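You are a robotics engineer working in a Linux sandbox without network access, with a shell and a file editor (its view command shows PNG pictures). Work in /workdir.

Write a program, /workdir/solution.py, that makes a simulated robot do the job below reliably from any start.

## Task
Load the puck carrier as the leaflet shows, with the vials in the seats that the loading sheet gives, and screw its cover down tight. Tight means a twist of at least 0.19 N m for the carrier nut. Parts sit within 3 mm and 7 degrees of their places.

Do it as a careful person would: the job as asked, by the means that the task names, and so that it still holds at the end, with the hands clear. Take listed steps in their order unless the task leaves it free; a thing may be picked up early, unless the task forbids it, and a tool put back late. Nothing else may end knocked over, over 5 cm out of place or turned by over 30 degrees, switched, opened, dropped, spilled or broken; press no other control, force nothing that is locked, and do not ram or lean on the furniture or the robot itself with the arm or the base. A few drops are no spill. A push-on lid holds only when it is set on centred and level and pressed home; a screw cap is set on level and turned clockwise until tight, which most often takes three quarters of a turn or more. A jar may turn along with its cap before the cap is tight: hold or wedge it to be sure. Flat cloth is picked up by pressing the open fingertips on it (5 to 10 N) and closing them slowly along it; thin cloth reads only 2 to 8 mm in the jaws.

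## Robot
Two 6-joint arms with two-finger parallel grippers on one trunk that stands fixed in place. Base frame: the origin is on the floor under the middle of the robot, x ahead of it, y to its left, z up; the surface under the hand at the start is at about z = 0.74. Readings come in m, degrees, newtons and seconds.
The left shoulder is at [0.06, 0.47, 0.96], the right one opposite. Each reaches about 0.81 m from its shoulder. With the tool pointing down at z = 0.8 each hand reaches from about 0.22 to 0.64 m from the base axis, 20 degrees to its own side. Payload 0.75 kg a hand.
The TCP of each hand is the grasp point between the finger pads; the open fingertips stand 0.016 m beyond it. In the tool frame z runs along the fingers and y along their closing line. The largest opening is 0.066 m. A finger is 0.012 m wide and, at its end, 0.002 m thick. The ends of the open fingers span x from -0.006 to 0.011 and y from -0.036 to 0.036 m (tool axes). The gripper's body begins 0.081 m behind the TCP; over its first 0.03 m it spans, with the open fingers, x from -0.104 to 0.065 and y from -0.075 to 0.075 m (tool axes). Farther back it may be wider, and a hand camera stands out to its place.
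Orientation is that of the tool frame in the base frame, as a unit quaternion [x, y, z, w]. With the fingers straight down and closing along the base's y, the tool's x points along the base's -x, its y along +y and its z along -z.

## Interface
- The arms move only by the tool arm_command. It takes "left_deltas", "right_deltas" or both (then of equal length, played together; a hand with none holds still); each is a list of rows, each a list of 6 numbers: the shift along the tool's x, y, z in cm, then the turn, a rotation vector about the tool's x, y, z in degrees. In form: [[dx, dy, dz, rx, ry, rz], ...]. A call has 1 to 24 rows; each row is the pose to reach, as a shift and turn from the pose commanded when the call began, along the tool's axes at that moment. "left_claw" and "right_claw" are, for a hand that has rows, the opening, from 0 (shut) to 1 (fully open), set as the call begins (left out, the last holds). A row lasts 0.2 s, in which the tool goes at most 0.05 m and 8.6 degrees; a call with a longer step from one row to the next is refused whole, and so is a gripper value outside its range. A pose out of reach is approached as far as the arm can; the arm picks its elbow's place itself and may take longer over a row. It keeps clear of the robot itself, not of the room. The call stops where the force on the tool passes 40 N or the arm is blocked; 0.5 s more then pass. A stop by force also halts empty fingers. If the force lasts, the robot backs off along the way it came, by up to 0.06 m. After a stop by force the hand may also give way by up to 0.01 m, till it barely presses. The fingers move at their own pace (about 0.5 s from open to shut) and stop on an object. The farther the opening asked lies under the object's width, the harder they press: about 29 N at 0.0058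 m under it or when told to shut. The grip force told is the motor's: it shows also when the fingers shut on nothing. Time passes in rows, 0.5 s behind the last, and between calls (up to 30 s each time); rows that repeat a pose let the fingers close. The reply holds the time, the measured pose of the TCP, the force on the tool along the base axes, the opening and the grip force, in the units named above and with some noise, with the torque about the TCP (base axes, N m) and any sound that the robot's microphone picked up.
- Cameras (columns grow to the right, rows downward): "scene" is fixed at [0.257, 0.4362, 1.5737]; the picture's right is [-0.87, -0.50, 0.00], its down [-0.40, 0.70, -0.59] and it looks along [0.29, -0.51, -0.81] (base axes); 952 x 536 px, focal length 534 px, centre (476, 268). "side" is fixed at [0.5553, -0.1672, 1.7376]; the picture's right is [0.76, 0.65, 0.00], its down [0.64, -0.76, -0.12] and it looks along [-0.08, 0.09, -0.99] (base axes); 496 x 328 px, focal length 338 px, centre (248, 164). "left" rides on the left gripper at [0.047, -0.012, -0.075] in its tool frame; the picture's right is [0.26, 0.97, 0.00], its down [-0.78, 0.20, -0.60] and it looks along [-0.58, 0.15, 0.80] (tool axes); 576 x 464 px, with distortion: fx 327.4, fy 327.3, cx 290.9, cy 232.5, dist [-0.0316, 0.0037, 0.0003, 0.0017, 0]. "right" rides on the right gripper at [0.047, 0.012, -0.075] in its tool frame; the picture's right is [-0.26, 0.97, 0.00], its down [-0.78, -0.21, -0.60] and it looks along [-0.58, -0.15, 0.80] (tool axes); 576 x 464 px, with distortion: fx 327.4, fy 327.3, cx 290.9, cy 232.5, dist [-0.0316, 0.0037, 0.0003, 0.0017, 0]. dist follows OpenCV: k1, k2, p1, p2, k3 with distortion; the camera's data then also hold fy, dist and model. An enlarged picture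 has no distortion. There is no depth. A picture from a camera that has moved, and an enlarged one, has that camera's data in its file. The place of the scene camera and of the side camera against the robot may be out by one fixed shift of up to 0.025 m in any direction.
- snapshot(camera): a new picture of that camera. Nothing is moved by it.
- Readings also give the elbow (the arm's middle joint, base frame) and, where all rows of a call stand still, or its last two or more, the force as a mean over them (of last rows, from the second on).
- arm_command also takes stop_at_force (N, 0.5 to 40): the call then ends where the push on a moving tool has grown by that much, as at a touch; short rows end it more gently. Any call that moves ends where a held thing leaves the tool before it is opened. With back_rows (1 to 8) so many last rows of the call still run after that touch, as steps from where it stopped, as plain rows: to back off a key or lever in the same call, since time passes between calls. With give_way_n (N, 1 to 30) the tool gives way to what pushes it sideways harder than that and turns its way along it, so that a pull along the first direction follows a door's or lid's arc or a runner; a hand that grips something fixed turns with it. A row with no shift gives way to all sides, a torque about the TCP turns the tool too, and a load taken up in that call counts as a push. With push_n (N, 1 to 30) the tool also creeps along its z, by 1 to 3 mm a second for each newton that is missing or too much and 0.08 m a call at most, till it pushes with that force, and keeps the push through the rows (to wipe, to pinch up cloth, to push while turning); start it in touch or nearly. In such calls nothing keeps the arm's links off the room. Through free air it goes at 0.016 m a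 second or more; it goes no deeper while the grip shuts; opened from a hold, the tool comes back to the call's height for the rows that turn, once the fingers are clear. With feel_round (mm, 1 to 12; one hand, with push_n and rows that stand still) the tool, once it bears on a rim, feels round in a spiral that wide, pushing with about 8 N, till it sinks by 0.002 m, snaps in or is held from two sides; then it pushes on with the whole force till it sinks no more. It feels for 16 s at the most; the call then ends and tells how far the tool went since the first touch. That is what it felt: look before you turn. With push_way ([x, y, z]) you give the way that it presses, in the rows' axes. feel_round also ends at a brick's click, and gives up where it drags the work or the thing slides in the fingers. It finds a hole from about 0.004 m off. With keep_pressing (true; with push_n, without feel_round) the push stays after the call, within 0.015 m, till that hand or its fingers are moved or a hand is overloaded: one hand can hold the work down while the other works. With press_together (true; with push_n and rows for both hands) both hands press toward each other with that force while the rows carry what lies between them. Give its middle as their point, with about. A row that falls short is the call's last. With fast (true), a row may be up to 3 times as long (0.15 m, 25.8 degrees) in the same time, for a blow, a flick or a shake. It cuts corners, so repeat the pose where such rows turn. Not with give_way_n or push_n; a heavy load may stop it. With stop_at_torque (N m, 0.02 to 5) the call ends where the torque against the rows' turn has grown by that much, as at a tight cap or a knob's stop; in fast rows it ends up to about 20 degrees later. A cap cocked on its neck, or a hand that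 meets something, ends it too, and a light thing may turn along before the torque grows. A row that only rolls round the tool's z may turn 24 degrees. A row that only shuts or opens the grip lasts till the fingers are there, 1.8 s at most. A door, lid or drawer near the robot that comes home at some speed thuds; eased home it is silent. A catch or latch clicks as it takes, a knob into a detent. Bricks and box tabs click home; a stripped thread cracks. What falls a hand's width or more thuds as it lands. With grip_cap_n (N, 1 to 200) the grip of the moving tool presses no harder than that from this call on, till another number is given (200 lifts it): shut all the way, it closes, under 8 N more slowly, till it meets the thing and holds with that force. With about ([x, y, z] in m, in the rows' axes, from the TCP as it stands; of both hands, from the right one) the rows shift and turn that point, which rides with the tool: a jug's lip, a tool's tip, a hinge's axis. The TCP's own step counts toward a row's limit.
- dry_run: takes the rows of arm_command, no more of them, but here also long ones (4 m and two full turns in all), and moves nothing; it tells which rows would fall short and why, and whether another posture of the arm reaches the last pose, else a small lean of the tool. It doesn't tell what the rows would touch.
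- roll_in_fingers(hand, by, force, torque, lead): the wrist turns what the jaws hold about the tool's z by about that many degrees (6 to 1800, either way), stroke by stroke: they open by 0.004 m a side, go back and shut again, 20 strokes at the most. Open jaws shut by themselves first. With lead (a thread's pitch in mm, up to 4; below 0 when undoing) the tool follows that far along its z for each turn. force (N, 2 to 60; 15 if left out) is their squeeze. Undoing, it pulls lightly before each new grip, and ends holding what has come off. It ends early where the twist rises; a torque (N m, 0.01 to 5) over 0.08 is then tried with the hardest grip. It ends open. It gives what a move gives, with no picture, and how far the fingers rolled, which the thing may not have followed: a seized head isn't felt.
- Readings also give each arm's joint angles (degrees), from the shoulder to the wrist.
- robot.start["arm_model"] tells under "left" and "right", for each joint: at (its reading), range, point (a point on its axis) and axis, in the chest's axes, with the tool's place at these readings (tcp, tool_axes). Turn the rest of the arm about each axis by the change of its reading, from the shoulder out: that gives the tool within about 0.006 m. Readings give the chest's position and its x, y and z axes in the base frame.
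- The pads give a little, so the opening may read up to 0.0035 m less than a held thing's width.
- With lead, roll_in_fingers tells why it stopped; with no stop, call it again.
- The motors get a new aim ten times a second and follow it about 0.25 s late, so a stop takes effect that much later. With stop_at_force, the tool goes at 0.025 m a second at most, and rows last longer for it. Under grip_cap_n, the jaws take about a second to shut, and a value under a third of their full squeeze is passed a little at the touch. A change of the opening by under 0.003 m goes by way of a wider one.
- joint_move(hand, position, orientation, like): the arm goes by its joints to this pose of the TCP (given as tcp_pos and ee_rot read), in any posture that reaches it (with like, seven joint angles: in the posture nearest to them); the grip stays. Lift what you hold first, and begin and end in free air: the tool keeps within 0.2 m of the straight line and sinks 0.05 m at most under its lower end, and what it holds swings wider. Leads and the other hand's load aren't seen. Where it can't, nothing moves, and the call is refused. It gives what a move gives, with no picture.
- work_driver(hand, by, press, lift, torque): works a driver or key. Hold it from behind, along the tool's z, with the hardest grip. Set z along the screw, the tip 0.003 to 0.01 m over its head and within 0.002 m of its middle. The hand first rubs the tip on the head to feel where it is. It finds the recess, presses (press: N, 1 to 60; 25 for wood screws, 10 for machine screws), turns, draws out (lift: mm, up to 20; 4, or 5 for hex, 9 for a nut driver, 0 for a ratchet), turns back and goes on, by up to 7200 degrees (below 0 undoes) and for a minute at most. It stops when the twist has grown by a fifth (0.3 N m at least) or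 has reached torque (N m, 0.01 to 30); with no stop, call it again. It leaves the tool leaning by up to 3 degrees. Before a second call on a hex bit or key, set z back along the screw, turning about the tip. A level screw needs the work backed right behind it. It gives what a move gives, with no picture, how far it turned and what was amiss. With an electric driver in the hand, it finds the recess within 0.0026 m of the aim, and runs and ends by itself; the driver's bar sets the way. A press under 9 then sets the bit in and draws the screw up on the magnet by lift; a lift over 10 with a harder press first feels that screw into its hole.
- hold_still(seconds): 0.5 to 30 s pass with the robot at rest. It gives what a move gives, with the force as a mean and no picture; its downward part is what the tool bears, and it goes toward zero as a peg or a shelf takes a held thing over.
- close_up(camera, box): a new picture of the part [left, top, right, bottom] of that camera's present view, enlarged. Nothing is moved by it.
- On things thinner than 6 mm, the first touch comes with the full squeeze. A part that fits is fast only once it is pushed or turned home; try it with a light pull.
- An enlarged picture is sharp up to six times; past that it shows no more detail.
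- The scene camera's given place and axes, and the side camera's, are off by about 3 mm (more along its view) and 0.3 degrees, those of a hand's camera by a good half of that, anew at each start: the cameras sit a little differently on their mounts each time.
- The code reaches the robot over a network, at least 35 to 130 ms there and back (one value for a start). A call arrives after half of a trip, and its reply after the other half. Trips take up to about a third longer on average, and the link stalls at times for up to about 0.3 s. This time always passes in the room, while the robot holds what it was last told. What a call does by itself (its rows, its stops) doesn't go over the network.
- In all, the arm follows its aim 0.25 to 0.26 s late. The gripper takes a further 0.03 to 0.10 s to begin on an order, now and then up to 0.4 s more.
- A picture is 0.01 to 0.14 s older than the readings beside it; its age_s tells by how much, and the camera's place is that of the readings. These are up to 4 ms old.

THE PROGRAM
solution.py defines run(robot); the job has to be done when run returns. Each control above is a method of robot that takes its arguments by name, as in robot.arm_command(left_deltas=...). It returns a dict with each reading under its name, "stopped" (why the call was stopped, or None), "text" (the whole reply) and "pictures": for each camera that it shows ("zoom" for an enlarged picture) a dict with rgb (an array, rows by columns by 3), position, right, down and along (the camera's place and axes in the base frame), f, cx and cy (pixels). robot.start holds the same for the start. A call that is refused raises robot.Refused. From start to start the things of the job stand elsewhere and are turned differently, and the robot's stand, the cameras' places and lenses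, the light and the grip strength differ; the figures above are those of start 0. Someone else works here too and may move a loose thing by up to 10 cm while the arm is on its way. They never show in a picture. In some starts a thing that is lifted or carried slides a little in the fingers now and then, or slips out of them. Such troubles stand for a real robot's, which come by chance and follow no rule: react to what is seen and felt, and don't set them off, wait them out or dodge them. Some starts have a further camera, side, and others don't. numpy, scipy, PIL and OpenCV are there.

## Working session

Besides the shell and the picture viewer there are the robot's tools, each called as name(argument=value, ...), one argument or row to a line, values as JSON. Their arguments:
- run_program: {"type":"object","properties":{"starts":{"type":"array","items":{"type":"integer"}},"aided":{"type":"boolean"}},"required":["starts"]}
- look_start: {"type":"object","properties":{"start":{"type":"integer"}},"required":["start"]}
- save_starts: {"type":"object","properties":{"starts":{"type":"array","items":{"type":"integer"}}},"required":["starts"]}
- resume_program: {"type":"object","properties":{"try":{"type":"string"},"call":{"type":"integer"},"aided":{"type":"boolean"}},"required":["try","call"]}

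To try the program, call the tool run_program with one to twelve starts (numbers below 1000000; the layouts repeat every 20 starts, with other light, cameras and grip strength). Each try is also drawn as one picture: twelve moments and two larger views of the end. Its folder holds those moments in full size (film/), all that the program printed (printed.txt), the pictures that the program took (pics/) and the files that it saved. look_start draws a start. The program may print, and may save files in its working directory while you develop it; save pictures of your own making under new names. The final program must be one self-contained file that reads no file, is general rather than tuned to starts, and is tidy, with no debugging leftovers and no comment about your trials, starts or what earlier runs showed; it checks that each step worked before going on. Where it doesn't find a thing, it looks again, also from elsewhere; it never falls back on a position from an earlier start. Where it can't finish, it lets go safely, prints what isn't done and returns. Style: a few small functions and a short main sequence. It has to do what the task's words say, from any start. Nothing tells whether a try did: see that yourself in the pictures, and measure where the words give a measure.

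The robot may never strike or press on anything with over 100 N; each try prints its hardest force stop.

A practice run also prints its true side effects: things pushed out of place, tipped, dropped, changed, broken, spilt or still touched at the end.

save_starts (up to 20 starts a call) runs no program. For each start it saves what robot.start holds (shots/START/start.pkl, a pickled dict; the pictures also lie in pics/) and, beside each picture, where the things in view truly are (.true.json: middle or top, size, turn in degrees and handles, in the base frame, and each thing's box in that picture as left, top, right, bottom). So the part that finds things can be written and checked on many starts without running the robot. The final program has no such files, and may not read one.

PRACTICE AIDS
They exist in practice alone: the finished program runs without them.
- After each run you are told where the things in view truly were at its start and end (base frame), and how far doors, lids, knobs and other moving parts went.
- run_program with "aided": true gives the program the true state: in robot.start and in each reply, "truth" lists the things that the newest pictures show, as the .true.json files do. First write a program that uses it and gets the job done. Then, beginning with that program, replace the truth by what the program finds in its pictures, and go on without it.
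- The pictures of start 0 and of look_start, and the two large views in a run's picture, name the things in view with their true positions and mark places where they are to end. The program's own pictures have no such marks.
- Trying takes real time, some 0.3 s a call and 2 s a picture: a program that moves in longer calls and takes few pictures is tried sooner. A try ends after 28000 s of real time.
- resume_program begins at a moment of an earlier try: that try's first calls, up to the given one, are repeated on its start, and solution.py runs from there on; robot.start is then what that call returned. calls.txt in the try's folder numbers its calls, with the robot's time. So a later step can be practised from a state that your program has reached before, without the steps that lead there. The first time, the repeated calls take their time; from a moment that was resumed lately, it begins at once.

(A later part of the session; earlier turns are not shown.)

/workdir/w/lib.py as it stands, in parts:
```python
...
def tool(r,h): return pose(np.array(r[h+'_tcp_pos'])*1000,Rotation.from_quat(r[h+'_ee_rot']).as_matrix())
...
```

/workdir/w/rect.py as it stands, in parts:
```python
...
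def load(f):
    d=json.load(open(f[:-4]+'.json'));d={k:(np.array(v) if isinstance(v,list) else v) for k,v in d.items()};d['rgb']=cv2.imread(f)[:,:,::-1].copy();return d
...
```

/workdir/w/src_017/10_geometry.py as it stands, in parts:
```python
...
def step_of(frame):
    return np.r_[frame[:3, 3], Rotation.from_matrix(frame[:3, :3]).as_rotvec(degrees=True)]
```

```bash
cd /workdir && cat w/src/70_* w/src/80_* w/dev.py w/build.sh w/lg.sh
```

```text
# ---------------------------------------------------------------- the steps

WORK_SPOT = np.array([325.0, 5.0])  # where both hands reach the whole carrier from above
NUT_GRIP = (0, 0, NUT_TOP - 7)
LEAD_IN = 4.8  # how far the nut slides onto the stud before its thread begins
STROKE_END = 142
FIRM_TWIST, LEAST_TWIST = 0.28, 0.23  # N m as read, which includes the wrist's own friction


def pull_carrier(hand, carrier, spot):
    """Slide the carrier some way towards a spot, held low on its post with a pad facing the pull."""
    def merit(tool):
        facing = abs(tool[:2, 1] @ unit(spot - carrier.pose[:2, 3]))
        askew = 0 if carrier.children else np.degrees(np.arccos(min(facing, 1)))
        return (min(clearance(tool, 26, carrier.family()), 5) + min(hand.spare_reach(tool) - 2, 0)
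                - askew / 8 + tilt_of(tool) / 10 - apply(tool, PINCH)[2] / 2.5)

    def grip():
        headings = hand.bearing(carrier.pose) + np.arange(-45, 46, 5) * (2 if carrier.children else 1)
        heights = [DECK + 28] if carrier.children else [DECK + 12, DECK + 28]
        return max((flat(*carrier.pose[:3, 3], heading) @ grasp((2, 0, z), 0, lean)
                    for z in heights for heading in headings for lean in range(10, 63, 4)), key=merit)

    take_hold(hand, carrier, grip, 70)
    way, held = spot - carrier.pose[:2, 3], inv(hand.pose) @ carrier.pose
    hand.push(PINCH, apply(hand.pose, PINCH) + np.r_[unit(way) * (min(norm(way), 120) + 30), 0], pace=7)
    carrier.pose = flat(*(hand.pose @ held)[:2, 3], TABLE, yaw_of(hand.pose @ held))
    let_go(hand, 70, gap=16)
    if not look(hand, carrier, 25, 60):
        find(hand, carrier)


def draw_near(hands, carrier, lane, within):
    """Slide the carrier along the lane between the boards to where both hands reach all of it."""
    for hand in sorted(hands, key=lambda hand: norm(hand.shoulder - carrier.pose[:3, 3])) * 4:
        if norm(WORK_SPOT - carrier.pose[:2, 3]) < within:
            return
        hand.other.park()
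        pull_carrier(hand, carrier, np.array([WORK_SPOT[0] + 50, lane]) if carrier.pose[0, 3] > 450 else WORK_SPOT)
    raise Trouble("the carrier does not come within reach")


def load_puck(hand, puck, carrier, well):
    def strain(held):
        return max(abs(hand.swing(place @ held) + 20) for place in (puck.pose, carrier.pose @ well))

    holds = [grasp((0, 0, PUCK_TOP - 6), heading, 8) for heading in (0, 180)]
    pick_up(hand, puck, lambda: puck.pose @ min(holds, key=strain))
    mouths = [(x, 0, z - WELL_FLOOR) for x, z in ((-2.5, PIN_TOP), (-0.5, POST_TOP), (0, DECK))]
    put_in(hand, puck, carrier, well, mouths, blind=True)
    leave(hand, puck, carrier, well)


def load_vial(hand, vial, puck, seat):
    def grip():
        vial.pose = flat(*vial.pose[:3, 3], hand.bearing(vial.pose))
        return leaning(hand, vial.pose @ pose(UP * (VIAL_TOP - 7)), 20)

    def merit(local):
        tool = puck.pose @ local @ inv(vial.local)
        return (min(clearance(tool, 18, puck.root().family()), 6) + min(hand.spare_reach(raised(tool, 90)), 0)
                - abs(hand.swing(tool)) / 40)

    pick_up(hand, vial, grip, known=True)
    ahead = hand.bearing(puck.pose @ seat) - yaw_of(puck.pose)
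    local = max((seat @ flat(0, 0, 0, ahead + aside) for aside in range(-80, 61, 10)), key=merit)
    stand_by(hand.other, puck.pose @ seat)
    approach(hand, puck.root(), lambda: raised(puck.pose @ local, STUD_TOP - 4) @ inv(vial.local), known=True)
    put_in(hand, vial, puck, local, [UP * (PUCK_TOP - SEAT_FLOOR)])
    leave(hand, vial, puck, local)


def fit_cover(hand, cover, carrier, local):
    def handy_end(frame):
        return flat(0, 0, 0, 180 * (abs(wrap(yaw_of(frame) - hand.bearing(frame) + 30)) > 90))

    def grip():
        cover.pose = cover.pose @ handy_end(cover.pose)
        return leaning(hand, cover.pose @ pose(UP * COVER_TOP / 2), 20)

    pick_up(hand, cover, grip)
    carrier.faint, carrier.fading = cover.faint, 0.7  # from now on it shows through the cover
    local = local @ handy_end(carrier.pose)
    put_in(hand, cover, carrier, local, [UP * (z - POST_TOP) for z in (STUD_TOP, PIN_TOP - 2)])
    leave(hand, cover, carrier, local)


def nut_grip(hand, nut):
    nut.pose = flat(*nut.pose[:3, 3], hand.bearing(nut.pose))
    return nut.pose @ grasp(NUT_GRIP, 0, 0)


def set_nut(hand, nut, carrier, local):
    """Set the nut level on its stud and start its thread."""
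    pick_up(hand, nut, lambda: nut_grip(hand, nut))
    local = local @ flat(0, 0, 0, hand.other.bearing(carrier.pose) - 170 - yaw_of(carrier.pose))
    put_in(hand, nut, carrier, local, [UP * LEAD_IN])
    hand.roll(STROKE_END - hand.joints[5], 12, sink=2, stop_at_torque=0.12)
    nut.attach(None)
    hand.grip(44)
    hand.roll(-hand.joints[5], 23)
    leave(hand, nut, carrier, local)


def tighten(hand):
    """Turn on in small steps until the twist is firm; give the greatest twist that lasted."""
    greatest = before = 0
    for _ in range(7):
        twist = hand.roll(4, 5)[f"{hand.side}_moment"][2]
        greatest, before = max(greatest, (before + twist) / 2), twist
        if greatest > FIRM_TWIST:
            break
    return greatest


def screw_down(hand, nut, carrier):
    """Run the nut down its stud stroke by stroke and tighten it on the cover."""
    seat, twists = flat(0, 0, POST_TOP + COVER_TOP), [0]
    stand_by(hand.other, nut.pose)
    reach_for(hand, nut, lambda: nut_grip(hand, nut), 28, known=True)
    for _ in range(18):
        hand.grip(44)
        hand.roll(7 * len(twists) - STROKE_END - hand.joints[5], 23)
        if not any(sight(hand, nut, carrier) for _ in viewpoints(hand.other, nut.pose)):
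            raise Trouble("the nut is not to be seen on its stud")
        hand.settle(PINCH, apply(nut.pose, NUT_GRIP), 1)
        hand.grip(0)
        if not hand.roll(STROKE_END - hand.joints[5], 12, sink=2, stop_at_torque=0.12)["stopped"]:
            continue
        if nut.local[2, 3] > seat[2, 3] + 2.8:
            hand.roll(-STROKE_END - hand.joints[5], 12)
            continue
        twists.append(tighten(hand))
        if max(twists) > (FIRM_TWIST if len(twists) < 6 else LEAST_TWIST):
            let_go(hand, 45)
            if sits(hand, nut, carrier, seat):
                return
            break
    raise Trouble("the nut does not get tight on the cover")


# ---------------------------------------------------------------- the job

def persist(hand, step, regain=None):
    """Carry out a step; after a trouble draw the hands back, regain the overview and begin it anew."""
    for attempt in range(6):
        try:
            if attempt:
                draw_back(hand)
                draw_back(hand.other)
            if attempt and regain:
                regain()
            return step()
        except Trouble as trouble:
            print(f"Trouble: {trouble}.")
    raise Trouble("a step fails again and again")


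def install(step, hand, thing, home, local):
    """Get a thing into its place on its home, though it may slip or the carrier may be moved."""
    def regain():
        if thing.parent is hand and thing.width > 20:  # it stands well, so it can be gripped anew
            set_down(hand, thing, hand.picked_at)
        carrier, last_seen = home.root(), thing.pose
        free = [each for each in (hand, hand.other) if not each.children]
        find(free[0], carrier)
        draw_near(free, carrier, WORK_SPOT[1], 45)
        if thing.parent is None:
            stand_by(hand.other, home.pose @ local)
            find(hand, carrier)
            if not sits(hand, thing, home, local):
                thing.attach(None)
                thing.pose = last_seen
                find(hand, thing, LEDGES)

    persist(hand, lambda: thing.parent is home or step(hand, thing, home, local), regain)


def take_stock(robot):
    """The parts, placed roughly by the fixed cameras; the faint ones are sought beside the pucks."""
    def place(thing, near, height, reach):
        thing.pose = flat(*np.mean([other.pose[:2, 3] for other in near] or [(500, 0)], axis=0), TABLE + height)
        survey(robot, thing, reach)
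        return thing

    carrier, board = place(make_carrier(), [], 0, 400), place(make_board(), [], 0, 400)
    pucks = {colour: place(make_puck(colour), [], BOARD_TOP, 400) for colour in WELLS}
    cover = place(make_cover(), pucks.values(), BOARD_TOP + 7, 200)
    nut = place(make_nut(), [cover, *pucks.values()], BOARD_TOP, 110)
    return carrier, board, pucks, cover, nut


def load_carrier(robot, left, right):
    """Do the job, yielding the name of each stage as it is done."""
    for hand in (left, right):
        hand.park()
        calibrate(hand)
    carrier, board, pucks, cover, nut = take_stock(robot)
    entries = persist(right, lambda: read_board(right, board))
    persist(right, lambda: draw_near([right, left], carrier, (board.pose[1, 3] + nut.pose[1, 3]) / 2, 22))
    for colour, puck in pucks.items():
        install(load_puck, left, puck, carrier, WELLS[colour])
    yield "pucks"
    for puck, seat, colour in entries:
        vial = next(vial for vial in board.children if vial.name == f"{colour} vial")
        install(load_vial, right, vial, pucks[puck], flat(*seat, SEAT_FLOOR))
    yield "vials"
    install(fit_cover, left, cover, carrier, flat(0, 0, POST_TOP))
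    yield "cover"
    install(set_nut, left, nut, carrier, flat(0, 0, STUD_TOP - LEAD_IN))
    persist(left, lambda: screw_down(left, nut, carrier))
    yield "nut"


def run(robot):
    left, right = Hand(robot, "left"), Hand(robot, "right")
    left.other, right.other = right, left
    to_do = ["pucks", "vials", "cover", "nut"]
    try:
        for stage in load_carrier(robot, left, right):
            to_do.remove(stage)
        print("The carrier is loaded and its nut is tight.")
    except (Trouble, robot.Refused) as trouble:
        print(f"Giving up, since {trouble}. Not done: {', '.join(to_do)}.")
    for hand in (left, right):
        with suppress(Trouble, robot.Refused):
            draw_back(hand)
            for thing in hand.children:
                set_down(hand, thing, hand.picked_at)
            hand.park()


# ================================================================ DEV
import os as _os, time as _time, pickle as _pickle, traceback as _tb
cv2.setNumThreads(1)
np.set_printoptions(precision=1,suppress=True,linewidth=250)
_D=dict(depth=0,clock=0,n=0,f=None,inloc=0,calls=[],k=0,robot=None)
def _log(*a): print('%6.1f'%_D['clock'],' '*_D['depth'],*a,file=_D['f'],flush=True)
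def _v(a): return '['+' '.join('%.1f'%x for x in np.ravel(a))+']'
def _s(a):
    if isinstance(a,Thing): return a.name
    if isinstance(a,Hand): return a.side
    if isinstance(a,Picture): return 'P%d'%a.id
    if isinstance(a,np.ndarray): return _v([*a[:3,3],yaw_of(a),tilt_of(a)]) if a.shape==(4,4) else _v(a)
    if isinstance(a,float): return '%.2f'%a
    if isinstance(a,(list,tuple)): return '('+','.join(map(_s,a))+')'
    return '' if callable(a) else str(a)[:30]
_STEPS='install load_puck load_vial fit_cover set_nut screw_down recover regain'.split()
def _trace(f,name):
    def g(*a,**k):
        _log(name,*map(_s,a),*(['@call',len(_D['calls']),_save(name,[x for x in a if not callable(x)],{})] if name in _STEPS else []));_D['depth']+=1
        try:
            r=f(*a,**k)
            if r is not None and not isinstance(r,Picture): _log('->',_s(r))
            return r
        except Exception as e:
            if not getattr(e,'logged',0): _log('!!',repr(e));e.logged=1
            raise
        finally: _D['depth']-=1
    return g
_pi=Picture.__init__
def _pinit(s,d,*a):
    _pi(s,d,*a);s.data=d;s.id=-1
    if not any(d is x for x in _D['robot'].start['pictures'].values()):
        _D['n']+=1;s.id=_D['n'];cv2.imwrite('raw/%03d.png'%s.id,d['rgb'][:,:,::-1])
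Picture.__init__=_pinit
def _flatten(o,memo):
    if isinstance(o,(Thing,Hand,Picture)):
        if id(o) not in memo:
            d=memo[id(o)]={'@':type(o).__name__}
            d.update({k:_flatten(v,memo) for k,v in vars(o).items() if k not in('robot','tone','data','ov')})
        return memo[id(o)]
    if isinstance(o,(list,tuple)): return type(o)(_flatten(x,memo) for x in o)
    return o
def _save(name,a,k):
    _D['k']+=1;_pickle.dump((name,_flatten(a,{}),k),open('raw/c%04d.pkl'%_D['k'],'wb'));return 'c%d'%_D['k']
def _draw(p,t,r,alone=False):
    if not hasattr(p,'ov'): p.ov={}
    p.ov[t.name]=(p.pixels(t.pose,outline(p,t,alone)[:,:3]),r)
    im=np.ascontiguousarray(p.data['rgb'][:,:,::-1]).copy()
    for i,(n,(Q,r)) in enumerate(p.ov.items()):
        c=[(0,255,0),(255,0,255),(0,0,255),(255,255,0)][i%4]
        for q in Q: cv2.circle(im,tuple(int(v) for v in q*16),10,c,-1,cv2.LINE_AA,4)
        cv2.putText(im,'%s %.2f'%(n,r),(4,im.shape[0]-8-18*i),0,.55,c,1,cv2.LINE_AA)
    cv2.imwrite('ov/%03d.jpg'%p.id,im)
_fit,_locate=fit,locate
def fit(ps,t,*a,**k):
    if _D['inloc']: return _fit(ps,t,*a,**k)
    c=_save('fit',(ps,t,*a),k);g=t.pose;r=_fit(ps,t,*a,**k)
    _log('fit',c,_s(ps),t.name,'r=%.2f'%r,'d',_v(step_of(inv(g)@t.pose)))
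    for p in ps: _draw(p,t,r,k.get('alone',False))
    return r
def locate(p,t,*a,**k):
    c=_save('locate',(p,t,*a),k);g=t.pose;_D['inloc']=1;t0=_time.process_time()
    r,F=_locate(p,t,*a,**k);_D['inloc']=0
    _log('locate',c,_s(p),t.name,a[:2],'r=%.2f'%r,_s(F),'d',_v(step_of(inv(g)@F)),'%.1fs'%(_time.process_time()-t0))
    t.pose=F;_draw(p,t,r);t.pose=g
    return r,F
for _n in 'offset sits draw_back set_down install stand_by ease_in set_nut tighten pull_carrier regain survey calibrate find approach read_board take_hold let_go pick_up sight line_up lower put_in leave draw_near load_puck load_vial fit_cover fit_nut screw_down seated recover stand_up find_vial feel_in give_up press_home check_load set_aside'.split():
    if _n in globals(): globals()[_n]=_trace(globals()[_n],_n)
for _n in('settle','move','push'): setattr(Hand,_n,_trace(getattr(Hand,_n),_n))
_st=Hand.steer
def _steer(s,p,t,*a,**k):
    w=t-apply(s.pose,p);r=_st(s,p,t,*a,**k);_log('steer',_v(w),'left',_v(r),'F',_v(_D['calls'][-1][2][s.side+'_wrist_force']),'w %.1f'%s.opening,'pl',*(s.play[:3]*100).round().astype(int));return r
Hand.steer=_steer
class _R:
    def __init__(s,r): s.r=r;s.start=r.start;s.Refused=r.Refused
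    def __getattr__(s,n):
        def f(**k):
            r=getattr(s.r,n)(**k);_D['clock']=r.get('clock',_D['clock'])
            _D['calls'].append((n,k,{a:b for a,b in r.items() if a!='pictures'}))
            extra=[l for l in r['text'].split('\n') if not l.startswith(('clock','left_','right_','chest','stops so far','left joints','right joints'))] if n not in('snapshot','close_up') else []
            if extra or r.get('stopped'): _log('TEXT',n,r.get('stopped'),extra)
            for h in('left','right'):
                if h+'_claw' in k: _log('claw call#%d'%len(_D['calls']),'%.1f -> %.1f'%(k[h+'_claw']*66,r[h+'_gripper_width']*1e3),r[h+'_gripper_force'])
            return r
        return f
_run=run
def run(robot):
    for d in('raw','ov'): _os.makedirs(d,exist_ok=True)
    _D['f']=open('log.txt','w');_D['robot']=robot
    try: _run(_R(robot))
    except Trouble as e: print("TROUBLE",e)
    except Exception: _log(_tb.format_exc()[-900:]);print(_tb.format_exc()[-200:])
    finally: _pickle.dump(_D['calls'],open('calls.pkl','wb'));_log('cpu',_time.process_time())
def _restore(robot,run,k):
    name,a,kw=_pickle.load(open(f'/workdir/runs/{run}/raw/c%04d.pkl'%k,'rb'));memo={}
    st=dict(robot.start);st['pictures']={}
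    for c in('left','right','scene','side'):
        try: r=robot.snapshot(camera=c);st['pictures'][c]=r['pictures'][c];st.update({x:y for x,y in r.items() if x!='pictures'})
        except robot.Refused: pass
    robot.start=st
    def un(o):
        if isinstance(o,dict) and '@' in o:
            if id(o) in memo or o['@']=='Picture': return memo.get(id(o))
            if o['@']=='Thing':
                w=o['name'].split();t=memo[id(o)]=globals()['make_'+w[-1]](*w[:1]*(w[-1] in('puck','vial')))
                for k in('parent','local','children'): t.__dict__[k]=un(o[k])
                return t
            t=memo[id(o)]=Hand(robot,o['side'])
            for k in('skew','mount','trail','children','other'): t.__dict__[k]=un(o[k])
            return t
        if isinstance(o,(list,tuple)): return type(o)(un(x) for x in o)
        return o
    return un(a)
#!/bin/bash
cd /workdir; cat w/src/[0-8]*.py > solution.py; [ "$1" = final ] || cat w/dev.py >> solution.py; python3 -c "import ast;ast.parse(open('solution.py').read())"
#!/bin/bash
# lg.sh run t0 t1 [pattern]
awk -v a=$2 -v b=${3:-99999} '$1>=a && $1<=b' /workdir/runs/$1/log.txt | grep -v " settle \| push \| -> \[\| sight \| -> True\| take_hold \| let_go \| approach " | grep -E "${4:-.}" | sed 's/  */ /g; s/ [0-9.]*s$//; s/-0\.0/0/g; s/\.0\b//g' | cut -c1-${W:-150}
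```

```bash
cd /workdir && W=170 w/lg.sh 018_start10 0 130 | head -120
```

```text
 0 move left [273.8 73 1058.6 179.8 178.7] [279.2 259.3 935 136.1 165] [279.2 259.3 935 136.1 165]
 2.8 calibrate left
 2.8 move left [277.8 257.1 935.3 136.3 165.1]
 3.5 fit c1 (P1) fingers r=0.44 d [-2 1.3 9.3 0.1 0 0]
 3.5 fit c2 (P1) fingers r=0.60 d [2.3 -0.7 -0.7 0.1 0 -0.1]
 3.5 fit c3 (P1) fingers r=0.60 d [-1.7 3.3 -0.7 0.1 0 -0.1]
 3.5 fit c4 (P1) fingers r=0.60 d [-1.7 -0.7 -0.7 0.1 0 -0.1]
 3.5 move right [326.5 -261.5 1083 -179.8 178.9] [279.2 -259.3 935 -136.1 165] [279.2 -259.3 935 -136.1 165]
 6.3 calibrate right
 6.3 move right [281.9 -258.9 935 -136.9 165.3]
 7 fit c5 (P2) fingers r=0.68 d [1.5 1.5 3.5 0 0 0]
 7 fit c6 (P2) fingers r=0.69 d [1.5 -2.5 3.5 0 0 0]
 7 fit c7 (P2) fingers r=0.69 d [-2.5 1.5 3.5 0 0 0]
 7 fit c8 (P2) fingers r=0.69 d [-2.5 -2.5 3.5 0 0 0]
 7 survey <<run_path>._R object at 0x7fa carrier 400
 7 locate c9 P3 carrier (400, 180) r=0.52 [541.4 -35.3 720.8 -64.3 0.1] d [41.4 -35.3 -19.2 0 0.1 -64.3]
 7 survey <<run_path>._R object at 0x7fa vial board 400
 7 locate c10 P4 vial board (400, 180) r=0.51 [546.1 -304.2 717.2 -84.8 0.2] d [46.1 -304.2 -22.8 -0.2 0.2 -84.8]
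 7 survey <<run_path>._R object at 0x7fa orange puck 400
 7 locate c11 P5 orange puck (400, 180) r=0.71 [486.7 148.9 716.5 83.7 0] d [-13.3 148.9 -35.5 0 0 83.7]
 7 survey <<run_path>._R object at 0x7fa teal puck 400
 7 locate c12 P6 teal puck (400, 180) r=0.68 [485.5 271 721 -84.1 0.1] d [-14.5 271 -31 0 -0.2 -84.1]
 7 survey <<run_path>._R object at 0x7fa cover 200
 7 locate c13 P7 cover (200, 180) r=0.52 [610.1 212.8 739 -90.1 0.1] d [124 2.9 -20 0 0.1 -90.1]
 7 survey <<run_path>._R object at 0x7fa nut 110
 7 locate c14 P8 nut (110, 180) r=0.53 [528.9 218.5 757.2 106.9 0.1] d [1.5 7.5 5.2 -0.1 0 106.9]
 7 read_board right vial board
 7 find right vial board
 7 move right [281.4 -259 934.9 -136.8 165.2] [478.7 -327.2 927.9 -161.2 175] [478.7 -327.2 927.9 -161.2 175]
 27.4 locate c15 P9 vial board (40, 12) r=0.57 [540.4 -282.5 744.2 -92.1 7.8] d [-22.1 -3.7 4.2 -1.1 7.8 -7.2]
 27.4 move right [486 -327.1 941.9 -161.4 180]
 28.8 locate c16 P10 vial board (20, 6) r=0.58 [545.9 -305.9 743.3 -91.2 0.7] d [-1.5 1.3 1.4 -0.6 -0.3 0.8]
 28.8 move right [489.4 -324.7 944.1 -161.3 180]
 29.9 locate c17 P11 vial board (20, 6) r=0.57 [547.1 -304.2 743.9 -90.9 0.2] d [-0.7 -0.9 -0.1 -0.2 0.1 0.3]
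 29.9 move right [478 -328.2 979 -161.3 180]
 31.2 locate c18 P12 vial board (20, 6) r=0.56 [548.3 -304 744.5 -90.4 0.1] d [-0.6 0.7 0.4 0.1 0.1 0.5]
 31.2 -> ((teal,[-6.5 20],blue),(teal,[-21 0],green),(teal,[-6.5 -20],yellow),(teal,[17 -12.3],red),(orange,[17 12.3],blue),(orange,[-6.5 20],yellow),(orange,[-21 0],red)
 31.2 draw_near (right,left) carrier -43.02 22
 31.2 pull_carrier right carrier [375 -43]
 31.2 find right carrier
 31.2 move right [479.7 -328.2 979.1 -161 179.7] [489.5 -82.2 907.2 -137.9 172] [489.5 -82.2 907.2 -137.9 172]
 34.8 locate c19 P13 carrier (40, 12) r=0.57 [544.7 -34.2 750 -70.6 1.3] d [0.4 3.4 10 1.3 0.4 -6.3]
 34.8 move right [492.4 -82.1 919 -138.2 172.4] [541.6 -38.6 885 -93 150] [541.6 -38.6 855.8 -93 150]
 38.3 move right [541.6 -38.6 855.8 -93 150]
 39.7 !! Trouble('the right arm does not get where it is sent')
 39.7 draw_back right
 40.4 claw call#25 66 -> 65.8 0.1
 43.4 steer [0 0 70] left [11.5 9.1 35.2] F [1.2 -0.8 -2.2] w 65.8 pl 31 72 41
 44.2 claw call#27 66 -> 65.8 0
 44.2 draw_back left
 45 claw call#28 66 -> 65.9 0
 45.7 steer [0 0 0] left [0 0 0] F [0.5 -0.4 0.3] w 65.9 pl 30 72 41
 46.5 claw call#30 66 -> 65.9 0.1
 46.5 draw_near (right,left) carrier -43.02 22
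 46.5 pull_carrier right carrier [375 -43]
 46.5 find right carrier
 46.5 move right [524.8 -52.3 885 -97.3 154.4] [495.6 -78.3 919 -138 175] [495.6 -78.3 919 -138 175]
 49.5 locate c20 P14 carrier (40, 12) r=0.56 [542 -36.2 747.2 -71.3 0.6] d [-0.5 0.5 -1.2 0.4 0.5 -0.6]
 49.5 move right [494.5 -78.4 920.4 -138.2 167.6] [541.4 -39.7 885 -93.1 150] [541.4 -39.7 854 -93.1 150]
 53 TEXT arm_command None ['right hand out of reach, approached as far as the arm can: row 12 (row 12: joint 2 at its end (1 is at the shoulder); short by 0.009 m and 0 d
 53 move right [541.4 -39.7 854 -93.1 150]
 54.3 !! Trouble('the right arm does not get where it is sent')
 54.3 draw_back right
 55.1 claw call#35 66 -> 65.8 0
 58.1 steer [0 0 70] left [4.3 3.5 8] F [-0.2 0.3 -1.6] w 65.8 pl 32 72 41
 58.8 claw call#37 66 -> 65.8 0
 58.8 draw_back left
 59.6 claw call#38 66 -> 65.9 0
 60.4 steer [0 0 0] left [0 0 0] F [1.1 0.2 0.2] w 65.9 pl 30 72 41
 61.1 claw call#40 66 -> 65.9 0
 61.1 draw_near (right,left) carrier -43.02 22
 61.1 pull_carrier right carrier [375 -43]
 61.1 find right carrier
 61.1 move right [525.9 -48.5 885 -96.3 153.3] [495.3 -79.4 917.2 -138.1 175] [495.3 -79.4 917.2 -138.1 175]
 64.1 locate c21 P15 carrier (40, 12) r=0.56 [541.8 -38.5 746.6 -71.4 0.1] d [0.6 0.1 0 -0.1 0 -0.2]
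 64.1 move right [495.2 -81.2 918.4 -138.3 167.2] [541.9 -40.2 885 -93.2 150] [541.9 -40.2 854.1 -93.2 150]
 67.6 TEXT arm_command None ['right hand out of reach, approached as far as the arm can: row 12 (row 12: joint 2 at its end (1 is at the shoulder); short by 0.007 m and 0
 67.6 move right [541.9 -40.2 854.1 -93.2 150]
 68.8 !! Trouble('the right arm does not get where it is sent')
 68.8 draw_back right
 69.6 claw call#45 66 -> 65.8 0.1
 72.6 steer [0 0 70] left [4.2 2.5 8.2] F [0.9 0 -2] w 65.8 pl 32 72 41
 73.3 claw call#47 66 -> 65.8 0
 73.3 draw_back left
 74.2 claw call#48 66 -> 65.9 0
 74.9 steer [0 0 0] left [0 0 0] F [0.1 -0.4 0.1] w 65.9 pl 30 72 41
 75.7 claw call#50 66 -> 65.9 0.1
 75.7 draw_near (right,left) carrier -43.02 22
 75.7 pull_carrier right carrier [375 -43]
 75.7 find right carrier
 75.7 move right [531 -46.8 885 -95.5 152.5] [495.7 -79.9 917.3 -138.2 175] [495.7 -79.9 917.3 -138.2 175]
 78.7 locate c22 P16 carrier (40, 12) r=0.56 [542.1 -38.6 746.8 -71.5 0.1] d [0.1 0.1 0.2 0.1 0 -0.1]
 78.7 move right [494.6 -80.2 917.9 -138.4 166.9] [541.7 -40.3 885 -93.2 150] [541.7 -40.3 854.1 -93.2 150]
 82.2 TEXT arm_command None ['right hand out of reach, approached as far as the arm can: row 12 (row 12: joint 2 at its end (1 is at the shoulder); short by 0.005 m and 0
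 82.2 move right [541.7 -40.3 854.1 -93.2 150]
 83.5 !! Trouble('the right arm does not get where it is sent')
 83.5 draw_back right
 84.3 claw call#55 66 -> 65.8 0
 87.3 steer [0 0 70] left [5.9 2.6 11.9] F [0.2 1.1 -1.6] w 65.8 pl 30 72 41
 88 claw call#57 66 -> 65.8 0.1
 88 draw_back left
 88.8 claw call#58 66 -> 65.9 0
 89.6 steer [0 0 0] left [0 0 0] F [-0.3 -0.1 0.2] w 65.9 pl 30 72 41
 90.3 claw call#60 66 -> 65.9 0
 90.3 draw_near (right,left) carrier -43.02 22
 90.3 pull_carrier right carrier [375 -43]
 90.3 find right carrier
 90.3 move right [528.3 -48.3 885 -95.4 153.1] [495.5 -80 917.3 -138.2 175] [495.5 -80 917.3 -138.2 175]
 93.3 locate c23 P17 carrier (40, 12) r=0.56 [542.2 -38.3 746.3 -71.4 0.1] d [-0.1 0.5 -0.4 0.1 0 0.1]
 93.3 move right [495 -80.3 919.9 -138.4 166.9] [541.7 -40 885 -93.1 150] [541.7 -40 853.6 -93.1 150]
 96.8 move right [541.7 -40 853.6 -93.1 150]
 98.1 !! Trouble('the right arm does not get where it is sent')
 98.1 draw_back right
 98.9 claw call#65 66 -> 65.8 0.1
 101.9 steer [0 0 70] left [5 4.2 12.7] F [0.7 1.8 -1.6] w 65.8 pl 30 72 41
 102.7 claw call#67 66 -> 65.8 0.1
 102.7 draw_back left
 103.4 claw call#68 66 -> 65.9 0
 104.2 steer [0 0 0] left [0 0 0] F [0.9 0.2 -0.7] w 65.9 pl 30 72 41
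 104.9 claw call#70 66 -> 65.9 0.1
```

```bash
cd /workdir && grep -n '!!' runs/018_start21/log.txt runs/018_start7/log.txt runs/018_start16/log.txt | cut -c1-200; cat w/jt.py
```

```text
runs/018_start21/log.txt:1443: 683.7     !! Trouble('the red vial does not go in')
runs/018_start21/log.txt:1624: 743.6       !! Trouble('the red vial is not to be seen over its place')
runs/018_start21/log.txt:1801: 805.9       !! Trouble('the red vial is not to be seen over its place')
runs/018_start21/log.txt:1830: 835.8     !! Trouble('the hand does not get to the carrier')
runs/018_start21/log.txt:1859: 860.6     !! Trouble('the hand does not get to the carrier')
runs/018_start21/log.txt:1888: 885.1     !! Trouble('the hand does not get to the carrier')
runs/018_start21/log.txt:1889: 885.1   !! Trouble('a step fails again and again')
runs/018_start7/log.txt:235: 164.7     !! Trouble('the orange puck does not sit in its place')
runs/018_start16/log.txt:639: 310.1     !! Trouble('the blue vial does not go in')
# jt.py run hand t0 t1
exec(open('/workdir/w/lib.py').read())
run,h,t0,t1=sys.argv[1:5]
for n,k,r in pickle.load(open(f'/workdir/runs/{run}/calls.pkl','rb')):
    if h+'_deltas' in k and float(t0)<=r['clock']<=float(t1):
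        w=apply(tool(r,h),(0,0,-200))-SHOULDERS[h]
        print(r['clock'],np.array(r[h+'_tcp_pos'])*1000,np.delete(r[h+'_joint angles'],2),'d %.0f circ %.0f'%(norm(w),np.hypot(norm(w[:2])-302,w[2]-47)),'SHORT'*('short by' in r['text']))
```

```bash
cd /workdir && python3 w/jt.py 018_start10 right 30 70; grep -n "TEXT" runs/018_start10/log.txt | head -3 | cut -c1-420; cat w/lib.py
```

```text
31.2 [ 479.7 -328.2  979.1] [15.3 16.8 83.4  7.6 79.1 -4.5] d 490 circ 219 
34.8 [492.4 -82.1 919. ] [39.4 42.9 51.9  7.6 75.6 -3.7] d 568 circ 267 
38.3 [548.6 -29.  932.6] [ 33.3  62.3  18.6  30.8  80.1 -58.3] d 605 circ 301 
39.7 [529.  -46.8 783.3] [ 32.4  63.   45.8  37.1  61.7 -67.9] d 578 circ 283 
40.4 [535.8 -43.7 790.3] [ 32.4  62.5  45.6  37.2  60.3 -68.4] d 579 circ 282 
43.4 [524.8 -52.4 825.2] [ 32.4  58.4  46.   34.5  66.7 -62.9] d 578 circ 276 
44.2 [524.8 -52.3 825.6] [ 32.4  58.4  46.   34.5  66.7 -62.9] d 578 circ 275 
49.5 [494.5 -78.4 920.4] [41.5 41.  55.3  1.6 70.8 -0.3] d 562 circ 261 
53.0 [546.5 -30.3 933.8] [ 33.   64.1  14.8  31.4  82.7 -56.5] d 606 circ 302 SHORT
54.3 [527.2 -46.3 784. ] [ 32.6  61.9  47.9  37.4  60.2 -68.8] d 575 circ 279 
55.1 [530.2 -45.3 789.7] [ 32.5  61.3  48.   37.5  59.7 -68.8] d 575 circ 278 
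58.1 [525.9 -48.7 851.7] [ 32.5  54.8  48.7  35.4  64.9 -64. ] d 574 circ 269 
58.8 [525.9 -48.5 852.1] [ 32.5  54.7  48.6  35.4  65.  -64. ] d 574 circ 269 
64.1 [495.2 -81.2 918.4] [41.3 40.3 56.9  1.6 69.4 -0.4] d 559 circ 258 
67.6 [545.4 -30.6 927. ] [ 33.1  65.2  13.8  31.3  83.4 -55.6] d 605 circ 301 SHORT
68.8 [533.3 -45.  787.3] [ 32.3  62.5  46.4  37.9  60.2 -69.5] d 577 circ 281 
69.6 [534.7 -45.  793. ] [ 32.2  61.7  47.   38.2  59.9 -69.7] d 577 circ 280 
68:  53.0       TEXT arm_command None ['right hand out of reach, approached as far as the arm can: row 12 (row 12: joint 2 at its end (1 is at the shoulder); short by 0.009 m and 0.0 degrees)']
89:  67.6       TEXT arm_command None ['right hand out of reach, approached as far as the arm can: row 12 (row 12: joint 2 at its end (1 is at the shoulder); short by 0.007 m and 0.0 degrees)']
110:  82.2       TEXT arm_command None ['right hand out of reach, approached as far as the arm can: row 12 (row 12: joint 2 at its end (1 is at the shoulder); short by 0.005 m and 0.0 degrees)']
import glob,pickle,sys,time,os
for _f in sorted(glob.glob('/workdir/w/src/[0-8]*.py')): exec(compile(open(_f).read(),_f,'exec'))
np.set_printoptions(precision=2,suppress=True,linewidth=200)
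def tool(r,h): return pose(np.array(r[h+'_tcp_pos'])*1000,Rotation.from_quat(r[h+'_ee_rot']).as_matrix())
class FakeHand:
    def __init__(s,r,h,d): s.pose=tool(r,h);s.mount=inv(s.pose)@camera_pose(d);s.children=[];s.opening=r[h+'_gripper_width']*1000
def draw(rgb,pic,ths,s=1,all=False):
    im=cv2.resize(np.ascontiguousarray(rgb[:,:,::-1]),None,fx=s,fy=s,interpolation=cv2.INTER_CUBIC)
    for t in ths:
        for q in pic.pixels(t.pose,(t.edges if all else outline(pic,t))[:,:3]): cv2.circle(im,tuple(int(v) for v in np.clip((q+.5)*s-.5,-99,9999)*16),12,(0,255,0),-1,cv2.LINE_AA,4)
    return im
def grid(ims,c,out='/workdir/w/a.png',w=None):
    w=w or ims[0].shape[1];h=int(w*ims[0].shape[0]/ims[0].shape[1])
    ims=[cv2.resize(i,(w,h),interpolation=cv2.INTER_AREA) for i in ims]
    while len(ims)%c: ims.append(ims[0]*0)
    cv2.imwrite(out,np.vstack([np.hstack(ims[i:i+c]) for i in range(0,len(ims),c)]))
def remake(name):
    w=name.split()
    return {'carrier':make_carrier,'cover':make_cover,'nut':make_nut,'board':make_board}[w[-1]]() if w[-1] in('carrier','cover','nut','board') else make_puck(w[0]) if w[-1]=='puck' else make_vial(w[0]) if w[-1]=='vial' else None
def load_case(run,k):
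    """-> name,args,kwargs with fresh models"""
    d=f'/workdir/runs/{run}/raw/';name,a,kw=pickle.load(open(d+'c%04d.pkl'%k,'rb'));memo={}
    def un(o):
        if isinstance(o,dict) and '@' in o:
            if id(o) in memo: return memo[id(o)]
            c=o['@']
            if c=='Thing':
                t=remake(o['name']);fresh=t is not None;t=t or Thing.__new__(Thing);memo[id(o)]=t
                for k,v in o.items():
                    if k!='@' and (not fresh or k in('parent','local','children')): t.__dict__[k]=un(v)
                return t
            if c=='Hand':
                t=memo[id(o)]=Hand.__new__(Hand)
                for k,v in o.items():
                    if k!='@': t.__dict__[k]=un(v)
                return t
            rgb=cv2.imread(d+'%03d.png'%o['id'])[:,:,::-1]
            P=o['pose']
            t=memo[id(o)]=Picture(dict(rgb=rgb,f=o['focal'][0],fy=o['focal'][1],cx=o['centre'][0]+.5,cy=o['centre'][1]+.5,dist=o['distortion'],position=P[:3,3]/1000,right=P[:3,0],down=P[:3,1],along=P[:3,2]))
            t.hands=un(o['hands']);t.rgb=rgb;t.id=o['id']
            return t
        if isinstance(o,(list,tuple)): return type(o)(un(x) for x in o)
        return o
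    return name,un(a),kw
def cases(run,pat=''):
    import re
    return [(int(m[1]),l.strip()) for l in open(f'/workdir/runs/{run}/log.txt') for m in [re.search(r'(?:fit|locate) c(\d+) ',l)] if m and re.search(pat,l)]
def crop(p,frame,pt,mm,ths,n=420,gain=1):
    c=p.pixels(frame,np.array(pt,float));s=n/(mm*p.scale(frame@pose(pt)))
    M=np.array([[s,0,n/2-s*c[0]],[0,s,n/2-s*c[1]]]);im=cv2.warpAffine(np.ascontiguousarray(p.rgb[:,:,::-1]),M,(n,n),flags=cv2.INTER_CUBIC)
    if gain!=1: im=np.clip((im-np.median(im))*gain+128,0,255).astype('u1')
    for t,col in zip(ths,[(0,255,0),(255,0,255),(0,255,255)]):
        for q in p.pixels(t.pose,outline(p,t,True)[:,:3]): cv2.circle(im,tuple(int(v*16) for v in np.clip(M@np.r_[q,1],-99,9999)),14,col,-1,cv2.LINE_AA,4)
    return im
```

```bash
cd /workdir && cat > w/t13.py <<'E'
exec(open('/workdir/w/lib.py').read())
D=[]
for d in sorted(glob.glob('/workdir/runs/018_*')):
    C=pickle.load(open(d+'/calls.pkl','rb'))
    for (n0,k0,r0),(n,k,r) in zip(C,C[1:]):
        if n in('snapshot','close_up') and n0=='arm_command':
            h='left' if 'left_deltas' in k0 else 'right'
            if h+'_tcp_pos' in r: D.append(step_of(inv(tool(r0,h))@tool(r,h)))
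            else: print(r.keys());break
D=np.array(D);print(len(D))
for c in (norm(D[:,:3],axis=1),norm(D[:,3:],axis=1)): print(np.percentile(c,[50,90,99,99.9,100]))
E
python3 w/t13.py; grep -n "load_vial" runs/018_start21/log.txt | cut -c1-150
```

```text
dict_keys(['stopped', 'text', 'taken'])
dict_keys(['stopped', 'text', 'taken'])
dict_keys(['stopped', 'text', 'taken'])
dict_keys(['stopped', 'text', 'taken'])
dict_keys(['stopped', 'text', 'taken'])
dict_keys(['stopped', 'text', 'taken'])
dict_keys(['stopped', 'text', 'taken'])
dict_keys(['stopped', 'text', 'taken'])
0
333: 207.6   load_vial right blue vial teal puck [-6.5 20.0 6.0 0.0 0.0] @call 151 c92
427: 249.2   load_vial right green vial teal puck [-21.0 0.0 6.0 0.0 0.0] @call 186 c129
522: 288.1   load_vial right yellow vial teal puck [-6.5 -20.0 6.0 0.0 0.0] @call 222 c167
625: 334.4   load_vial right red vial teal puck [17.0 -12.3 6.0 0.0 0.0] @call 266 c205
721: 373.3   load_vial right blue vial orange puck [17.0 12.3 6.0 0.0 0.0] @call 303 c243
822: 424.4   load_vial right yellow vial orange puck [-6.5 20.0 6.0 0.0 0.0] @call 346 c281
922: 478.1   load_vial right red vial orange puck [-21.0 0.0 6.0 0.0 0.0] @call 388 c319
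1455: 691.5   load_vial right red vial orange puck [-21.0 0.0 6.0 0.0 0.0] @call 573 c573
1636: 755.1   load_vial right red vial orange puck [-21.0 0.0 6.0 0.0 0.0] @call 618 c681
1813: 815.3   load_vial right red vial orange puck [-21.0 0.0 6.0 0.0 0.0] @call 664 c784
1842: 841.8   load_vial right red vial orange puck [-21.0 0.0 6.0 0.0 0.0] @call 681 c791
1871: 866.8   load_vial right red vial orange puck [-21.0 0.0 6.0 0.0 0.0] @call 698 c798Traceback (most recent call last):
  File "/workdir/w/t13.py", line 11, in <module>
    for c in (norm(D[:,:3],axis=1),norm(D[:,3:],axis=1)): print(np.percentile(c,[50,90,99,99.9,100]))
                   ~^^^^^^
IndexError: too many indices for array: array is 1-dimensional, but 2 were indexed
```

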